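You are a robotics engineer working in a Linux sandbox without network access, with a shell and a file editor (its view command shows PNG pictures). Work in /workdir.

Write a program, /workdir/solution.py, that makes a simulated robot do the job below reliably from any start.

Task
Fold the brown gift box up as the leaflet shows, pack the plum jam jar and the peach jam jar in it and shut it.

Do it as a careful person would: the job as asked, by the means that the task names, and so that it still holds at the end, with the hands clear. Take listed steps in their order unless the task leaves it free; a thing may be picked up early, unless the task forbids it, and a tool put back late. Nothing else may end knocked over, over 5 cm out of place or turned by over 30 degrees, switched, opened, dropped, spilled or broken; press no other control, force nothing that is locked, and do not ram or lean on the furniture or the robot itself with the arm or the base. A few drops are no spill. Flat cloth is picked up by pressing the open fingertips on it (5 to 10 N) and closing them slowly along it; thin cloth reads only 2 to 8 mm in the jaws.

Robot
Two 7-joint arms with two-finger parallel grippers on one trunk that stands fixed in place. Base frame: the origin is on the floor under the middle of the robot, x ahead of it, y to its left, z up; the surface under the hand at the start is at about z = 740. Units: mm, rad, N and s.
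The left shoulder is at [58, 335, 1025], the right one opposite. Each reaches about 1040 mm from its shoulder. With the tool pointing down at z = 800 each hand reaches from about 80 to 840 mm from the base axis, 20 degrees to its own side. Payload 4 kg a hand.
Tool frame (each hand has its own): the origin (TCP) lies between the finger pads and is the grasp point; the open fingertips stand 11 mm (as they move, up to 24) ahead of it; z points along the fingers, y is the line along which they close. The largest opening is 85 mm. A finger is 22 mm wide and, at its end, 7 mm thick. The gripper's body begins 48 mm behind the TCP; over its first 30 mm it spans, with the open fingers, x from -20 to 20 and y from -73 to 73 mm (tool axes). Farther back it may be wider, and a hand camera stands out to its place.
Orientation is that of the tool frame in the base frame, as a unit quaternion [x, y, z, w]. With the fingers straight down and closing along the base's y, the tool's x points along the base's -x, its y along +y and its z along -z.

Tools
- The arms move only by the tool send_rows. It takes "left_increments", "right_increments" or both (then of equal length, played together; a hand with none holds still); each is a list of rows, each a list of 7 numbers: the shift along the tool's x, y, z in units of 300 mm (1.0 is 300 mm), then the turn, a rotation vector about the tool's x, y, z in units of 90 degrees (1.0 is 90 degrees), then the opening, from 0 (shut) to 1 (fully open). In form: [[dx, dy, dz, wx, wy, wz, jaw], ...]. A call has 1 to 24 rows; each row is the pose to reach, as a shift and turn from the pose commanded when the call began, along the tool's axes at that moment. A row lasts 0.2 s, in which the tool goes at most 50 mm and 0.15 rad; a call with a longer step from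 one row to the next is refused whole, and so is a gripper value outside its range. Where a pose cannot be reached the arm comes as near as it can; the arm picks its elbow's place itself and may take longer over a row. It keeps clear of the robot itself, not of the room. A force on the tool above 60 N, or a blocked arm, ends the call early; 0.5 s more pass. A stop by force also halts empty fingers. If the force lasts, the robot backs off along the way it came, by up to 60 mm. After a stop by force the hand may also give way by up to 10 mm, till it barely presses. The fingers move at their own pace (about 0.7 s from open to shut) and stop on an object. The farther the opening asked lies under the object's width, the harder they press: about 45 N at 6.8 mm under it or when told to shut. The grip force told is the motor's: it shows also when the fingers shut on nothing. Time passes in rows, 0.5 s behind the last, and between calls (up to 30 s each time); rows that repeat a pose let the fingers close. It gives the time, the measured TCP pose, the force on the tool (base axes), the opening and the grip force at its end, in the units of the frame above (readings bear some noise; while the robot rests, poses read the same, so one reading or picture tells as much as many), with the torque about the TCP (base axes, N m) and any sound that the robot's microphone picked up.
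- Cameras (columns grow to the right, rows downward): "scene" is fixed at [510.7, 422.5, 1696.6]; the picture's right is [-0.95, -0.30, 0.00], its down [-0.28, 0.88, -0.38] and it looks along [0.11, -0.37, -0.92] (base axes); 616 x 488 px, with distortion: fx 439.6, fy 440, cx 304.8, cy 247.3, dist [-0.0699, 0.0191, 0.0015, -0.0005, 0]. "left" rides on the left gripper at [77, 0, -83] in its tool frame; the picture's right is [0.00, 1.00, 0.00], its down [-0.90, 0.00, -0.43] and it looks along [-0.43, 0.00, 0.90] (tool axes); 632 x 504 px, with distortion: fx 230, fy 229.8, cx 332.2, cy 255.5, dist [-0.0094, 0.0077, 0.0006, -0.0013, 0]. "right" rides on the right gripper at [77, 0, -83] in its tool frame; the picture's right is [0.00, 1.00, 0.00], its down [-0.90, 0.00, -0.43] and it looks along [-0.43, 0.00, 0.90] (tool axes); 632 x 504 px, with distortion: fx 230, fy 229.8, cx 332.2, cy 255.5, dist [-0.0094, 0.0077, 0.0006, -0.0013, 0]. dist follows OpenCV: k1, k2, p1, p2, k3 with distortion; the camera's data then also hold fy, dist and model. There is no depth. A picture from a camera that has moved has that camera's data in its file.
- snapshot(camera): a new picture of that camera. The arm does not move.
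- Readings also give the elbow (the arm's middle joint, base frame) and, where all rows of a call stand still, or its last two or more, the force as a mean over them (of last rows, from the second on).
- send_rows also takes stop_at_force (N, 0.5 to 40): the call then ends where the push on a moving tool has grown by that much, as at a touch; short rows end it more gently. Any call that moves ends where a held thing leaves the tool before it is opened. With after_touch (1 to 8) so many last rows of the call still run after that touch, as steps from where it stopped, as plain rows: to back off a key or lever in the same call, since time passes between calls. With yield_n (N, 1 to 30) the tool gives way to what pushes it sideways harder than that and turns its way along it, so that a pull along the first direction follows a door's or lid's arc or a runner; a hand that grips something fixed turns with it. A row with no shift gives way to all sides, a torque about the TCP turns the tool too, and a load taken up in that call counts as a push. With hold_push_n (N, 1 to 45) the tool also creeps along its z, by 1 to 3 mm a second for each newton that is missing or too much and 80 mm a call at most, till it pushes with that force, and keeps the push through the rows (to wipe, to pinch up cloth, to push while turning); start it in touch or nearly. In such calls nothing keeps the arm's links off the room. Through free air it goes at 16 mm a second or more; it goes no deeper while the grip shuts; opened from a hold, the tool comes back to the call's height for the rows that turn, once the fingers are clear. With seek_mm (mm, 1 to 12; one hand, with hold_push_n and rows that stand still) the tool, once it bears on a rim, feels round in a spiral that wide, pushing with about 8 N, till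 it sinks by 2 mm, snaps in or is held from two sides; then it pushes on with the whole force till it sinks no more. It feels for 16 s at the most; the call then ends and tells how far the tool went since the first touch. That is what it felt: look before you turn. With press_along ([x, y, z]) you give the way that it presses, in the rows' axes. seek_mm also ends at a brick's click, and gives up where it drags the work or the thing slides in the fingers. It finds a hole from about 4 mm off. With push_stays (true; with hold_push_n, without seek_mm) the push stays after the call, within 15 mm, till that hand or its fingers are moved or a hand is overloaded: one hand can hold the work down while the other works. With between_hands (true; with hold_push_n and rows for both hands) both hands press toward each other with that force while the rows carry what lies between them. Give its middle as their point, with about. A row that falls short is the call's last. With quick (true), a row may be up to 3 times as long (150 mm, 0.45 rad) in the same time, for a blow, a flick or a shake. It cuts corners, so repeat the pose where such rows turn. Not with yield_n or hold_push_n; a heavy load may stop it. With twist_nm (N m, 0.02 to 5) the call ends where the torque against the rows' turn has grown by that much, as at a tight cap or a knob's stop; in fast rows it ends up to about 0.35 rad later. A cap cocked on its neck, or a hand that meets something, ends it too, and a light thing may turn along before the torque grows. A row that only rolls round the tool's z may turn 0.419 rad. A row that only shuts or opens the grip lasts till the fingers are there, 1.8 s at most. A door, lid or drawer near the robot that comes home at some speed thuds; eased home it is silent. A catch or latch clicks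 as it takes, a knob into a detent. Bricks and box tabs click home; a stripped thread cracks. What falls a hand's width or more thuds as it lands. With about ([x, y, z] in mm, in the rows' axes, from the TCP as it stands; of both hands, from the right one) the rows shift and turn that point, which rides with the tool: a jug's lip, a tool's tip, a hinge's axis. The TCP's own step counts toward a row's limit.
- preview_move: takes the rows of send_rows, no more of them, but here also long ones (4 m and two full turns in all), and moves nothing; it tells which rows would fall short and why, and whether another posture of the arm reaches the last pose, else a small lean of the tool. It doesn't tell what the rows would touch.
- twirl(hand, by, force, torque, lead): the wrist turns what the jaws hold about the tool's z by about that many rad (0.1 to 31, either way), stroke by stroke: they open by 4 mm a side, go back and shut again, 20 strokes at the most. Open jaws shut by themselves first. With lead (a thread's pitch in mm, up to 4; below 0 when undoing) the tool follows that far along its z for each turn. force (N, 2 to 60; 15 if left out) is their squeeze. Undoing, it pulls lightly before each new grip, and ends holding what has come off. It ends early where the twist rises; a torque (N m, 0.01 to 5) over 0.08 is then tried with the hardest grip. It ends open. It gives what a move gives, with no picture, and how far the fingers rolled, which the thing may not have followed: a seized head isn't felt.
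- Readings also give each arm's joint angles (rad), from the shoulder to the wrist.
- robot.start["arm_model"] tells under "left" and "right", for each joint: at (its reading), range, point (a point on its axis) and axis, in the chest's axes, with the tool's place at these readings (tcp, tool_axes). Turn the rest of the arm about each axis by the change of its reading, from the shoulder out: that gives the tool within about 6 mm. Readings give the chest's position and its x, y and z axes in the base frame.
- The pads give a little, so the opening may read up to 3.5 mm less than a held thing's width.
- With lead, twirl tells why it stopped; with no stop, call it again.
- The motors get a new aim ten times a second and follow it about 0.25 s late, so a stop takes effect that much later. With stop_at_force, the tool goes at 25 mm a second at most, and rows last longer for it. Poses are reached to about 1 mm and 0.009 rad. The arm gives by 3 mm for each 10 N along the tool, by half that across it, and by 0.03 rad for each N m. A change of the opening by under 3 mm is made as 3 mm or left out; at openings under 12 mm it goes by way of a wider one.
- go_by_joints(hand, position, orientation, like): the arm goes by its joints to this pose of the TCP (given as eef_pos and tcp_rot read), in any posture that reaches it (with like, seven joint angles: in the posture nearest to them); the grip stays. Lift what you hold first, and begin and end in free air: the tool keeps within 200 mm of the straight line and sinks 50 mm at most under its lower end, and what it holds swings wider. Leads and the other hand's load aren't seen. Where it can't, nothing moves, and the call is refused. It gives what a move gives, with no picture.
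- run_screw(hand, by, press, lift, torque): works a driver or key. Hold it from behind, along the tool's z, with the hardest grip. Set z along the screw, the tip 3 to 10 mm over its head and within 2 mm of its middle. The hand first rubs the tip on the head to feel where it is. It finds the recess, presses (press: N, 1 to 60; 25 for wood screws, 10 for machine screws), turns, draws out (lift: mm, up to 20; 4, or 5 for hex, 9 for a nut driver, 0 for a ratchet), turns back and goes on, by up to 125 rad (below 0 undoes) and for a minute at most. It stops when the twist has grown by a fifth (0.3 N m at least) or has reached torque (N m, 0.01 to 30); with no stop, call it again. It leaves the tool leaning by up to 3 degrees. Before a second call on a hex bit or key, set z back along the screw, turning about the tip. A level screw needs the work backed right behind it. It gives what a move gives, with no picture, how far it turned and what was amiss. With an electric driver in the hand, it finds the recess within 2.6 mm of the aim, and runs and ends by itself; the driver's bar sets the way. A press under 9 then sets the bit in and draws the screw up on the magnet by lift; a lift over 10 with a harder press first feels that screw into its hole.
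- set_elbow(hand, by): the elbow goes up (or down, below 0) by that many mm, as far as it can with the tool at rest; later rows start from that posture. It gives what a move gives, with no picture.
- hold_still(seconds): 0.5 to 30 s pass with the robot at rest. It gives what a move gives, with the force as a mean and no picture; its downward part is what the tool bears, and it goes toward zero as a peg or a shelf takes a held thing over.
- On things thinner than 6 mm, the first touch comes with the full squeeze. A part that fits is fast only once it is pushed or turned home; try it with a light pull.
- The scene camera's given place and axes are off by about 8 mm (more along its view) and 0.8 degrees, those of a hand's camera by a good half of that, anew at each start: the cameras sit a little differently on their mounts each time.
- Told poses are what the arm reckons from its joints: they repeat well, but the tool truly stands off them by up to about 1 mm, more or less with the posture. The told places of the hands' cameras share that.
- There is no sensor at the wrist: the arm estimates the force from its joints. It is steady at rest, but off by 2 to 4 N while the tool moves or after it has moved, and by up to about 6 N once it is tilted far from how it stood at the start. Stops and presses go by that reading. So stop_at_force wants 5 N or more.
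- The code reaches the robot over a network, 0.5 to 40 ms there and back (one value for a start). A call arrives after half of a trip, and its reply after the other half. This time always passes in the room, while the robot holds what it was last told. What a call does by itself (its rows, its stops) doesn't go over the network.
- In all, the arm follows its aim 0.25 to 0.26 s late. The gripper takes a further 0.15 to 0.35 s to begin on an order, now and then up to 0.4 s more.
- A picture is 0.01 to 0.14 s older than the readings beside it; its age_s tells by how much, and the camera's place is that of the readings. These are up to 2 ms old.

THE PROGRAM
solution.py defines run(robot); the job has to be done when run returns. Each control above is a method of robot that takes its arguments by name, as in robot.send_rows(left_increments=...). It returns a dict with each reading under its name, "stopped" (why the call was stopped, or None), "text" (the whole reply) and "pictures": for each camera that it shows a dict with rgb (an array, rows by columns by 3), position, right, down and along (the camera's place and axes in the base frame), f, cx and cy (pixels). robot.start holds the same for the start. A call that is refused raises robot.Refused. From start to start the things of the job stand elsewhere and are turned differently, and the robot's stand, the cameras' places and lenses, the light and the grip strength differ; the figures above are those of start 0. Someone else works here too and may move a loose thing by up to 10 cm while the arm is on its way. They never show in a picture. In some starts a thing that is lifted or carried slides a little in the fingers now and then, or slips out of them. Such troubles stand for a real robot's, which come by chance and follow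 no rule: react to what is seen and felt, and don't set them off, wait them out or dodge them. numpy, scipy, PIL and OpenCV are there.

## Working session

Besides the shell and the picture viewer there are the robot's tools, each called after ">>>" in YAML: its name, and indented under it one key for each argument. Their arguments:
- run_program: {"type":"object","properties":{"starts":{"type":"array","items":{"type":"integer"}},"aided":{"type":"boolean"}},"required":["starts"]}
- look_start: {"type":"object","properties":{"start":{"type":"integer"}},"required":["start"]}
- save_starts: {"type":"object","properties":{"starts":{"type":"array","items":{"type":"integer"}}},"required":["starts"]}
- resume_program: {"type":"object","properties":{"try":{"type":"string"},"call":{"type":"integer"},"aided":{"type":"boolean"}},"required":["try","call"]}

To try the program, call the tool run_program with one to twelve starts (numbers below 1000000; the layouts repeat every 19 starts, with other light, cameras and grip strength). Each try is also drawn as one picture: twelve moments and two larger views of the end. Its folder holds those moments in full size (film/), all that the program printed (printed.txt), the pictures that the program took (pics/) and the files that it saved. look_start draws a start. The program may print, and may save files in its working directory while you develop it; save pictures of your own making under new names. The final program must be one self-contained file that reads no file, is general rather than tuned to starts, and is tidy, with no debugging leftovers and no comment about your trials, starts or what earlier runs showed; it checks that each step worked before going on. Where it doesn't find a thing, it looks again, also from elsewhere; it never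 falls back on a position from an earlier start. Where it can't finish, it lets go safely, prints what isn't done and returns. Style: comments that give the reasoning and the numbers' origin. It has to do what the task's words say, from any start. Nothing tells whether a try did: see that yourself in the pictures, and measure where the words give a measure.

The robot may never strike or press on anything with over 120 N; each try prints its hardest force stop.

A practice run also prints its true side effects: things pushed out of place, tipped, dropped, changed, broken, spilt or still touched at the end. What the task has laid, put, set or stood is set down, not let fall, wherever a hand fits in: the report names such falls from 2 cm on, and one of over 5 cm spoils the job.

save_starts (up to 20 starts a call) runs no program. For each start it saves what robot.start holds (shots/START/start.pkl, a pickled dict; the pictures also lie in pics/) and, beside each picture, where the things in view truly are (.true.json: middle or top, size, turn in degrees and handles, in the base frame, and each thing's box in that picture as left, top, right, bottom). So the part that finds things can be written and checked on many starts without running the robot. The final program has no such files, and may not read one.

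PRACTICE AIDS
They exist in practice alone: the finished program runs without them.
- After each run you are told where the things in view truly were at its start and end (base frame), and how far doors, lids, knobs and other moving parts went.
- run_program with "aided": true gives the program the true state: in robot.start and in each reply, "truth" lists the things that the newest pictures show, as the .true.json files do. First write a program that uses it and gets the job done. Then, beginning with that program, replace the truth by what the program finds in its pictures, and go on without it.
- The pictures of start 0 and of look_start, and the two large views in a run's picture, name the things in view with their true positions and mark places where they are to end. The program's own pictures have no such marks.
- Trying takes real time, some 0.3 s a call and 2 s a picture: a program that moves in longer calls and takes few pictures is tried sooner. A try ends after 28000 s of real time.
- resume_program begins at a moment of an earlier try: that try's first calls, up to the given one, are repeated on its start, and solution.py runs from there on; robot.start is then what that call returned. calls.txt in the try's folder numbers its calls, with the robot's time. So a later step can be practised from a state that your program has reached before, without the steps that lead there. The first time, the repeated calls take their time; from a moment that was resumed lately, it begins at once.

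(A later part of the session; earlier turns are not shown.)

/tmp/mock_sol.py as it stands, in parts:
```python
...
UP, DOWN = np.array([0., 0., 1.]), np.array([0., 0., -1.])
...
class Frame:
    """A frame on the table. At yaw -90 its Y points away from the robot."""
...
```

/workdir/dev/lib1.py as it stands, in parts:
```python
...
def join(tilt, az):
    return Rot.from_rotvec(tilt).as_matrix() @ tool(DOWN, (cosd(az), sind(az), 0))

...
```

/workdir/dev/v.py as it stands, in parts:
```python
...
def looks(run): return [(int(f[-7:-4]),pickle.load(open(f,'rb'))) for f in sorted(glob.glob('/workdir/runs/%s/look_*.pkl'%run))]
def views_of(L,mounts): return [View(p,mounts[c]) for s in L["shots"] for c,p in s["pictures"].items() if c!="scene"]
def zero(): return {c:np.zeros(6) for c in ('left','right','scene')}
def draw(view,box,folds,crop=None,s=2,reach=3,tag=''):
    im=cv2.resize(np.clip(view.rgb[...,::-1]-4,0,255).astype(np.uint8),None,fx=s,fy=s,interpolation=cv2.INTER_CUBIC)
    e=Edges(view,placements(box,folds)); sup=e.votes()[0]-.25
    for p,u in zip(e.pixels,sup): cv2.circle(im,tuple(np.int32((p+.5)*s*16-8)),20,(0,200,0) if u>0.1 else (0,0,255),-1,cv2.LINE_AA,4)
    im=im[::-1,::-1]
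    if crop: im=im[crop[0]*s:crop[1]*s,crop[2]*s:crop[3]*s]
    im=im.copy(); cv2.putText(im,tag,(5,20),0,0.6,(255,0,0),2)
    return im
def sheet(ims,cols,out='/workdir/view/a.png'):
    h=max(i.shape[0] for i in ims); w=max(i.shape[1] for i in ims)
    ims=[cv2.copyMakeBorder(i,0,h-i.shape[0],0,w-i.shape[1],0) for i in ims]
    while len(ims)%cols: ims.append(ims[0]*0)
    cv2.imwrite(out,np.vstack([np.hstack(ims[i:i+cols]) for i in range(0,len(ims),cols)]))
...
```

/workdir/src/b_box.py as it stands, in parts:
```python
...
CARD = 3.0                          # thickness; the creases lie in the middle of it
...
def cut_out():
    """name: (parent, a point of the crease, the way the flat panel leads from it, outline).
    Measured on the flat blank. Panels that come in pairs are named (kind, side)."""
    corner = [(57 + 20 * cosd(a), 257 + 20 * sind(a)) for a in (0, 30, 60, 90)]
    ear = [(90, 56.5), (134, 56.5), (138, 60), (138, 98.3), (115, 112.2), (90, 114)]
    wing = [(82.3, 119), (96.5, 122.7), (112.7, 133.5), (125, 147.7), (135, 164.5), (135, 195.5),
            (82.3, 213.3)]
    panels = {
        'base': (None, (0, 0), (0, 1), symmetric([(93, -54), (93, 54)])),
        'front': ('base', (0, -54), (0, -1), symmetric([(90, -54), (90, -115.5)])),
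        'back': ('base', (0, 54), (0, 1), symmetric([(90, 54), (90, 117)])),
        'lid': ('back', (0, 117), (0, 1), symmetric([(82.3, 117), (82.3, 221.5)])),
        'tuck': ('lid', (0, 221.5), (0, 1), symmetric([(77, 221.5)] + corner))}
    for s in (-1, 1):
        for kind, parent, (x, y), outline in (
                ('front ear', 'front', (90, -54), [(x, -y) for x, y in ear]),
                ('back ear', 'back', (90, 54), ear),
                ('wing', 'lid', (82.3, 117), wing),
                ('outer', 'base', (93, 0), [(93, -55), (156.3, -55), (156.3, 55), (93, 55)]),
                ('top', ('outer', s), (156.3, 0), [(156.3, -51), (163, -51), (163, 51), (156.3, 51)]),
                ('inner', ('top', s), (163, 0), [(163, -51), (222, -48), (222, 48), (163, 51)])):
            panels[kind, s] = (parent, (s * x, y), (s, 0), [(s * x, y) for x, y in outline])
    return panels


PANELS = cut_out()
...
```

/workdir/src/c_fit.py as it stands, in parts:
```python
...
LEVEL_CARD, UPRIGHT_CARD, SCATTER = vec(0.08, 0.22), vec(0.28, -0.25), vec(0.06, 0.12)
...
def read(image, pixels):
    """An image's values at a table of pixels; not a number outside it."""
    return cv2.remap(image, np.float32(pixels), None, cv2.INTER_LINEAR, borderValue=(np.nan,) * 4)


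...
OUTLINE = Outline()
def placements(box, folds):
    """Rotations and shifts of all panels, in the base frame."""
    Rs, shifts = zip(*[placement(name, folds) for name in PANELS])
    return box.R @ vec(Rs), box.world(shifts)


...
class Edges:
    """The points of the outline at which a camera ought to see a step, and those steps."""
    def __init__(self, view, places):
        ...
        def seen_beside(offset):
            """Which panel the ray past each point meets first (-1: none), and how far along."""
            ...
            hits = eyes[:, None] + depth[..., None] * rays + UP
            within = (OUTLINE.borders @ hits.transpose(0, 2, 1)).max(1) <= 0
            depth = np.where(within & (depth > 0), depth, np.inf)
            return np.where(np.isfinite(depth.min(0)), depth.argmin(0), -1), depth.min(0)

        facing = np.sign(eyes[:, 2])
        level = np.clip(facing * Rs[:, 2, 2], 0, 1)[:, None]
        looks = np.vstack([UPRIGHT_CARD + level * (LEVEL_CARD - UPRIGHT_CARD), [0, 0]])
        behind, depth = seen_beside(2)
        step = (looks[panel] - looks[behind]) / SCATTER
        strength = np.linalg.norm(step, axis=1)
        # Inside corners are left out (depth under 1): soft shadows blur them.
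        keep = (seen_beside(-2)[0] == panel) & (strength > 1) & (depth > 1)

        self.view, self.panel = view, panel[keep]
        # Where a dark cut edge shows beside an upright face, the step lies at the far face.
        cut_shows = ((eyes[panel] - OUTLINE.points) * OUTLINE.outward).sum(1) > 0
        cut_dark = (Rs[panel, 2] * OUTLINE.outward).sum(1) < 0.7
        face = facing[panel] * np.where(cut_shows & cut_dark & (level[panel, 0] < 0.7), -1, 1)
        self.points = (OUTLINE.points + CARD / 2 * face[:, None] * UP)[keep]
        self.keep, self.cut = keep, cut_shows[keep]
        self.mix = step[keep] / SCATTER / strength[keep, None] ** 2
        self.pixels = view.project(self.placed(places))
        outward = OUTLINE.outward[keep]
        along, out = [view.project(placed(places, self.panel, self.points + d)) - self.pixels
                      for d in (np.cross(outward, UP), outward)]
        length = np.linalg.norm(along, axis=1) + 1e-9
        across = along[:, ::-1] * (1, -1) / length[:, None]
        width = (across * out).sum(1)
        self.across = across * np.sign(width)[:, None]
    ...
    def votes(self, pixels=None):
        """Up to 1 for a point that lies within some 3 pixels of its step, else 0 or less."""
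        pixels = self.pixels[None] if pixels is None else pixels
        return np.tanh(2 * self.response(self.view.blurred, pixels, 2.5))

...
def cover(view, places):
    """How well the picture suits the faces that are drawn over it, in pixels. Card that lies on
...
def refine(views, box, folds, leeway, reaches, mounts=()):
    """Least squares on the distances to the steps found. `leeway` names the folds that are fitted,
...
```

View /workdir/view/a.png

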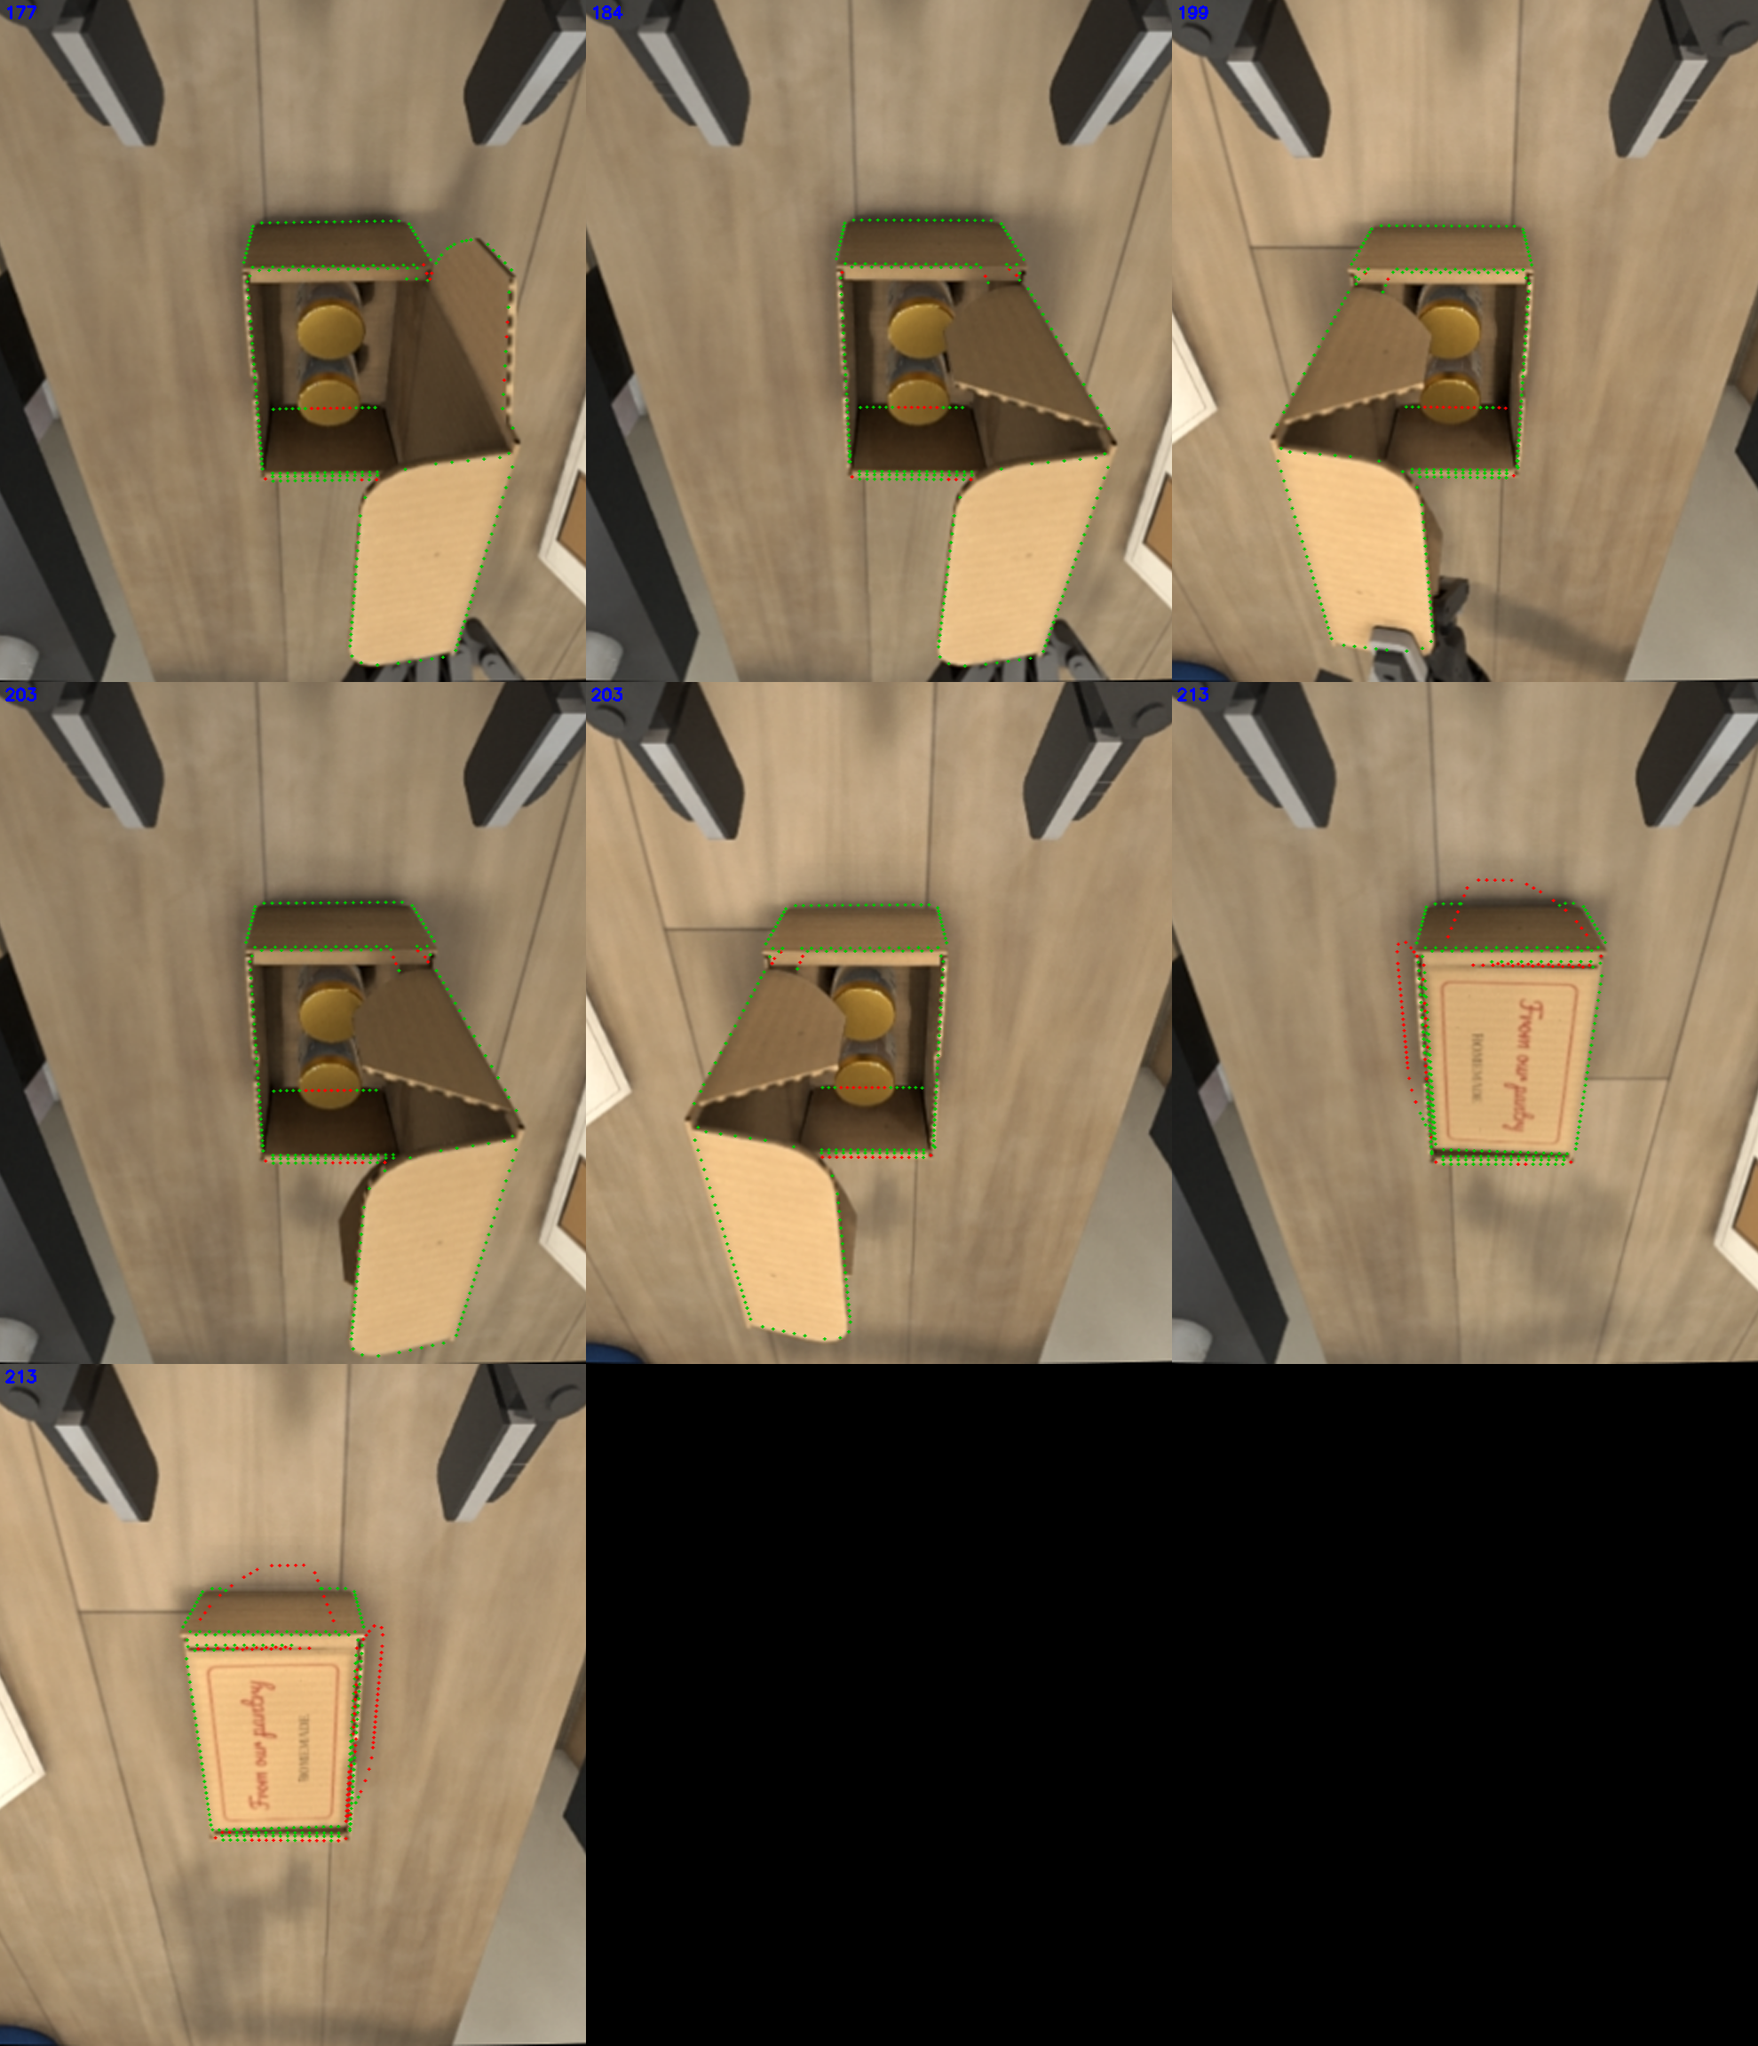

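```bash
cd /workdir && python3 - <<'E'
import re
s=open('src/c_fit.py').read()
old=s[s.index("        behind, depth = seen_beside(2)\n"):s.index("        self.mix = step[keep]")]
new='''        behind, depth = seen_beside(2)
        # A cut edge that faces up shows as a bright rim. Where a dark one shows beside an upright
        # face, the step lies at the card's far face.
        cut_shows = ((eyes[panel] - OUTLINE.points) * OUTLINE.outward).sum(1) > 0
        rim = cut_shows & ((Rs[panel, 2] * OUTLINE.outward).sum(1) > 0.7)
        face = facing[panel] * np.where(cut_shows & ~rim & (level[panel, 0] < 0.7), -1, 1)
        step = (looks[panel] - looks[behind] - rim[:, None] * (LEVEL_CARD - looks[behind]) / 2) / SCATTER
        strength = np.linalg.norm(step, axis=1)
        # Inside corners are left out (depth under 1): soft shadows blur them.
        keep = (seen_beside(-2)[0] == panel) & (strength > 1) & (depth > 1)

        self.view, self.panel = view, panel[keep]
        self.points = (OUTLINE.points + CARD / 2 * face[:, None] * UP)[keep]
'''
s=s.replace(old,new)
open('src/c_fit.py','w').write(s)
s=open('src/b_box.py').read()
s=s.replace("[(156.3, -51), (163, -51), (163, 51), (156.3, 51)]","[(155, -51), (164.3, -51), (164.3, 51), (155, 51)]")
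open('src/b_box.py','w').write(s)
E
SHOW="56 63 116 184 199" python3 dev/v5.py 048_start10;  python3 dev/v5.py 048_start1
```

```text
calib  [-0.6   0.39  0.13]
 17 2 err [-0.76  0.02  0.36] sh 0.99 t 0.1 0.1 0.2 
 30 2 err [-0.92 -0.35  0.52] sh 0.99 t 0.1 0.3 0.4 *FRO=79/80
 40 2 err [-0.95 -0.09  0.48] sh 0.99 t 0.1 0.3 0.4 *lBE=58/62
 50 2 err [-0.69 -0.29  0.22] sh 0.78 t 0.1 2.8 2.9 *BAC=88/88 *lBE=7/7 *rBE=-18/-17
 56 1 err [-1.43  0.73  0.22] sh 0.81 t 0.1 0.2 0.2 *FRO=76/88 rT=0/4
 63 1 err [-2.69  8.87 -2.52] sh 0.62 t 0.0 1.0 1.0 FRO=82/89 *BAC=82/80 *rBE=84/? rT=0/-6
 70 1 err [-1.25  1.99 -0.37] sh 0.77 t 0.1 0.2 0.3 *rFE=84/82
 80 1 err [-1.51  0.53  0.25] sh 0.85 t 0.1 0.2 0.3 *BAC=88/88 rFE=84/82
 90 1 err [-0.52 -0.75  0.27] sh 0.84 t 0.0 0.1 0.1 rFE=85/90 rBE=81/90
 97 1 err [-0.19 -0.62  0.19] sh 0.85 t 0.0 1.0 1.0 *BAC=89/88 *lBE=91/? rFE=86/90 rBE=84/90
104 1 err [-0.04 -1.14  0.32] sh 0.87 t 0.0 0.2 0.3 *lFE=89/? rFE=86/90 rBE=85/90
116 1 err [1.1  0.3  0.13] sh 0.75 t 0.1 1.4 1.5 *lO=85/90 *lT=14/81 *lI=13/? rFE=87/90 rBE=86/90 rO=1/6
123 1 err [-1.48  1.15 -0.03] sh 0.79 t 0.1 1.1 1.2 *rFE=84/? *rBE=78/? rO=2/4
137 1 err [-3.08  1.27  0.  ] sh 0.82 t 0.1 1.5 1.5 *rO=86/90 *rT=3/81 *rI=13/?
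141 2 err [-1.67  0.35 -0.04] sh 0.91 t 0.1 0.1 0.2 
154 2 err [-1.77 -0.05 -0.1 ] sh 0.83 t 0.1 0.1 0.2 
164 2 err [-1.84  0.1  -0.07] sh 0.87 t 0.1 0.1 0.2 
169 1 err [ 0.67 -0.77  0.32] sh 0.84 t 0.0 0.1 0.1 
177 1 err [ 0.82 -0.49  0.28] sh 0.94 t 0.0 0.2 0.2 *TUC=85/84
184 1 err [ 0.25 -1.1   0.34] sh 0.92 t 0.0 0.2 0.2 *lW=89/87
187 2 err [-1.27 -0.28  0.58] sh 0.91 t 0.1 0.1 0.2 lW=91/87
192 1 err [-2.63  0.42  0.19] sh 0.94 t 0.0 0.1 0.1 TUC=86/82 lW=90/87
199 1 err [-2.58  0.44 -0.01] sh 0.87 t 0.0 0.2 0.2 TUC=86/83 lW=89/87 *rW=32/88
203 2 err [-1.06 -0.3   0.44] sh 0.87 t 0.1 0.1 0.2 lW=91/87 rW=32/88
213 2 err [-1.43 -0.23  0.35] sh 0.80 t 0.1 2.0 2.0 *LID=92/92 *TUC=69/? rW=32/89
calib  [ 0.6  -0.37 -0.04]
 21 2 err [ 0.72 -1.58 -0.04] sh 0.98 t 0.1 0.1 0.2 
 27 2 err [ 0.81 -1.84 -0.04] sh 0.98 t 0.1 0.1 0.2 
 37 2 err [ 0.83 -1.48  0.04] sh 0.99 t 0.1 0.3 0.4 *FRO=79/80
 47 2 err [ 1.03 -1.24  0.05] sh 0.98 t 0.1 0.3 0.4 *lBE=56/62
 57 2 err [ 1.02 -1.16  0.1 ] sh 0.95 t 0.1 2.5 2.6 *BAC=88/88 *lBE=7/7 *rBE=-19/-18
 63 1 err [ 1.4  -1.26 -0.05] sh 0.82 t 0.0 0.2 0.2 *FRO=87/88
 70 1 err [ 1.29 -0.62  0.01] sh 0.82 t 0.0 0.9 1.0 *BAC=78/78 *rBE=79/?
 80 1 err [ 0.96 -1.13  0.05] sh 0.86 t 0.0 0.2 0.3 *rFE=86/84
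 88 1 err [ 0.86 -1.13 -0.09] sh 0.86 t 0.0 0.2 0.2 *BAC=88/88
 96 1 err [ 0.28 -0.99 -0.06] sh 0.83 t 0.0 0.1 0.1 rFE=86/90 rBE=81/90
104 1 err [ 0.53 -0.95  0.05] sh 0.77 t 0.0 0.9 1.0 *BAC=89/89 *lBE=89/? rFE=86/90 rBE=82/90
111 1 err [ 0.41 -0.91  0.13] sh 0.80 t 0.1 0.2 0.3 *lFE=88/? rFE=86/90 rBE=84/90
123 1 err [ 0.81 -0.23  0.27] sh 0.71 t 0.1 1.4 1.5 *lO=85/90 *lT=14/82 *lI=13/? rFE=86/90 rBE=84/90 rO=1/6
130 1 err [ 1.36 -0.46 -0.11] sh 0.82 t 0.0 1.1 1.2 *rFE=86/? *rBE=80/?
146 1 err [-0.25 -0.04 -0.1 ] sh 0.74 t 0.0 1.4 1.5 *rO=85/90 *rT=14/83 *rI=16/?
150 2 err [ 0.56 -0.94 -0.09] sh 0.96 t 0.1 0.1 0.2 
163 2 err [ 0.6  -1.02 -0.07] sh 0.94 t 0.1 0.1 0.2 
173 2 err [ 0.72 -1.03 -0.07] sh 0.93 t 0.1 0.1 0.2 
178 1 err [ 0.58 -0.9  -0.03] sh 0.82 t 0.0 0.1 0.1 
187 1 err [ 0.15 -0.61  0.2 ] sh 0.94 t 0.1 0.2 0.2 *TUC=83/82
194 1 err [-0.19 -1.5   0.42] sh 0.93 t 0.0 0.2 0.2 *lW=89/87
197 2 err [ 0.3  -1.27  0.12] sh 0.93 t 0.1 0.1 0.2 
202 1 err [ 0.45 -1.55  0.04] sh 0.89 t 0.0 0.1 0.1 TUC=83/80
209 1 err [ 0.73 -1.16 -0.16] sh 0.87 t 0.0 0.2 0.2 *rW=73/87
213 2 err [ 0.21 -1.36  0.1 ] sh 0.89 t 0.1 0.1 0.2 rW=75/87
224 2 err [ 0.42 -1.27  0.08] sh 0.87 t 0.1 1.8 1.9 *LID=92/91 *TUC=69/? rW=75/89
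```

```bash
cd /workdir && cat > dev/v10.py <<'E'
exec(open('/workdir/dev/v.py').read())
# score curves of one fold, at the true state
def setup(run):
    Ls=looks(run); mounts=zero(); flat={n:0. for n in PANELS if n!='base'}
    V=views_of(Ls[0][1],mounts)+views_of(Ls[1][1],mounts)
    refine(V,Frame(*Ls[1][1]['box']),flat,{},(14,8,4,3,3),[mounts['left'],mounts['right']])
    return dict(Ls),mounts
ims=[]
for run,items in (('048_start10',((199,('wing',1)),(184,('wing',-1)),(56,'front'),(116,('top',-1)))),('048_start1',((209,('wing',1)),(123,('top',-1))))):
    Ls,mounts=setup(run)
    for n,name in items:
        L=Ls[n]; V=views_of(L,mounts); f=dict(L['folds'])
        for s in (-1,1):
            if f['outer',s]>80: f.update({('outer',s):89.6,('top',s):82,('inner',s):98,('front ear',s):90,('back ear',s):90})
        box,_=refine(V,Frame(*L['box']),f,{},(4,3))
        out=[]
        for a in range(0,102,6):
            g={**f,name:a}; pl=placements(box,g); e=Edges(V[0],pl)
            out.append('%d:%.0f+%.0f'%(a,(e.votes()[0]-.3)@e.worth,cover(V[0],pl)/40))
        print(run,n,name,round(f[name]),' '.join(out))
        ims.append(draw(V[0],box,f,(190,440,190,440),s=3,tag=str(n)))
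sheet(ims,3)
E
python3 dev/v10.py
```

```text
048_start10 199 ('wing', 1) 88 0:103+370 6:105+381 12:106+392 18:108+403 24:114+414 30:118+418 36:108+420 42:112+421 48:111+422 54:113+421 60:116+419 66:115+418 72:117+418 78:115+418 84:112+418 90:105+418 96:100+418
048_start10 184 ('wing', -1) 87 0:111+389 6:113+400 12:114+413 18:115+426 24:119+440 30:124+451 36:115+452 42:121+454 48:122+455 54:124+453 60:125+452 66:124+451 72:123+450 78:122+450 84:126+450 90:124+450 96:119+450
048_start10 56 front 88 0:14+988 6:15+988 12:15+989 18:16+991 24:17+994 30:19+998 36:20+1003 42:15+972 48:20+985 54:21+1000 60:23+1015 66:24+1030 72:31+1043 78:52+1054 84:41+1053 90:38+1051 96:35+1050
048_start10 116 ('top', -1) 82 0:46+655 6:51+671 12:58+682 18:55+697 24:57+714 30:50+769 36:51+769 42:73+769 48:64+769 54:65+741 60:78+741 66:78+741 72:77+741 78:77+744 84:77+745 90:78+745 96:66+750
048_start1 209 ('wing', 1) 87 0:110+435 6:112+448 12:112+462 18:113+477 24:117+492 30:121+503 36:111+503 42:117+505 48:119+504 54:121+504 60:124+503 66:124+503 72:124+502 78:124+502 84:123+502 90:116+502 96:114+502
048_start1 123 ('top', -1) 82 0:45+614 6:51+630 12:59+646 18:59+659 24:57+674 30:52+724 36:57+724 42:69+724 48:70+724 54:71+694 60:74+694 66:74+695 72:74+696 78:74+696 84:74+697 90:74+699 96:64+707
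```

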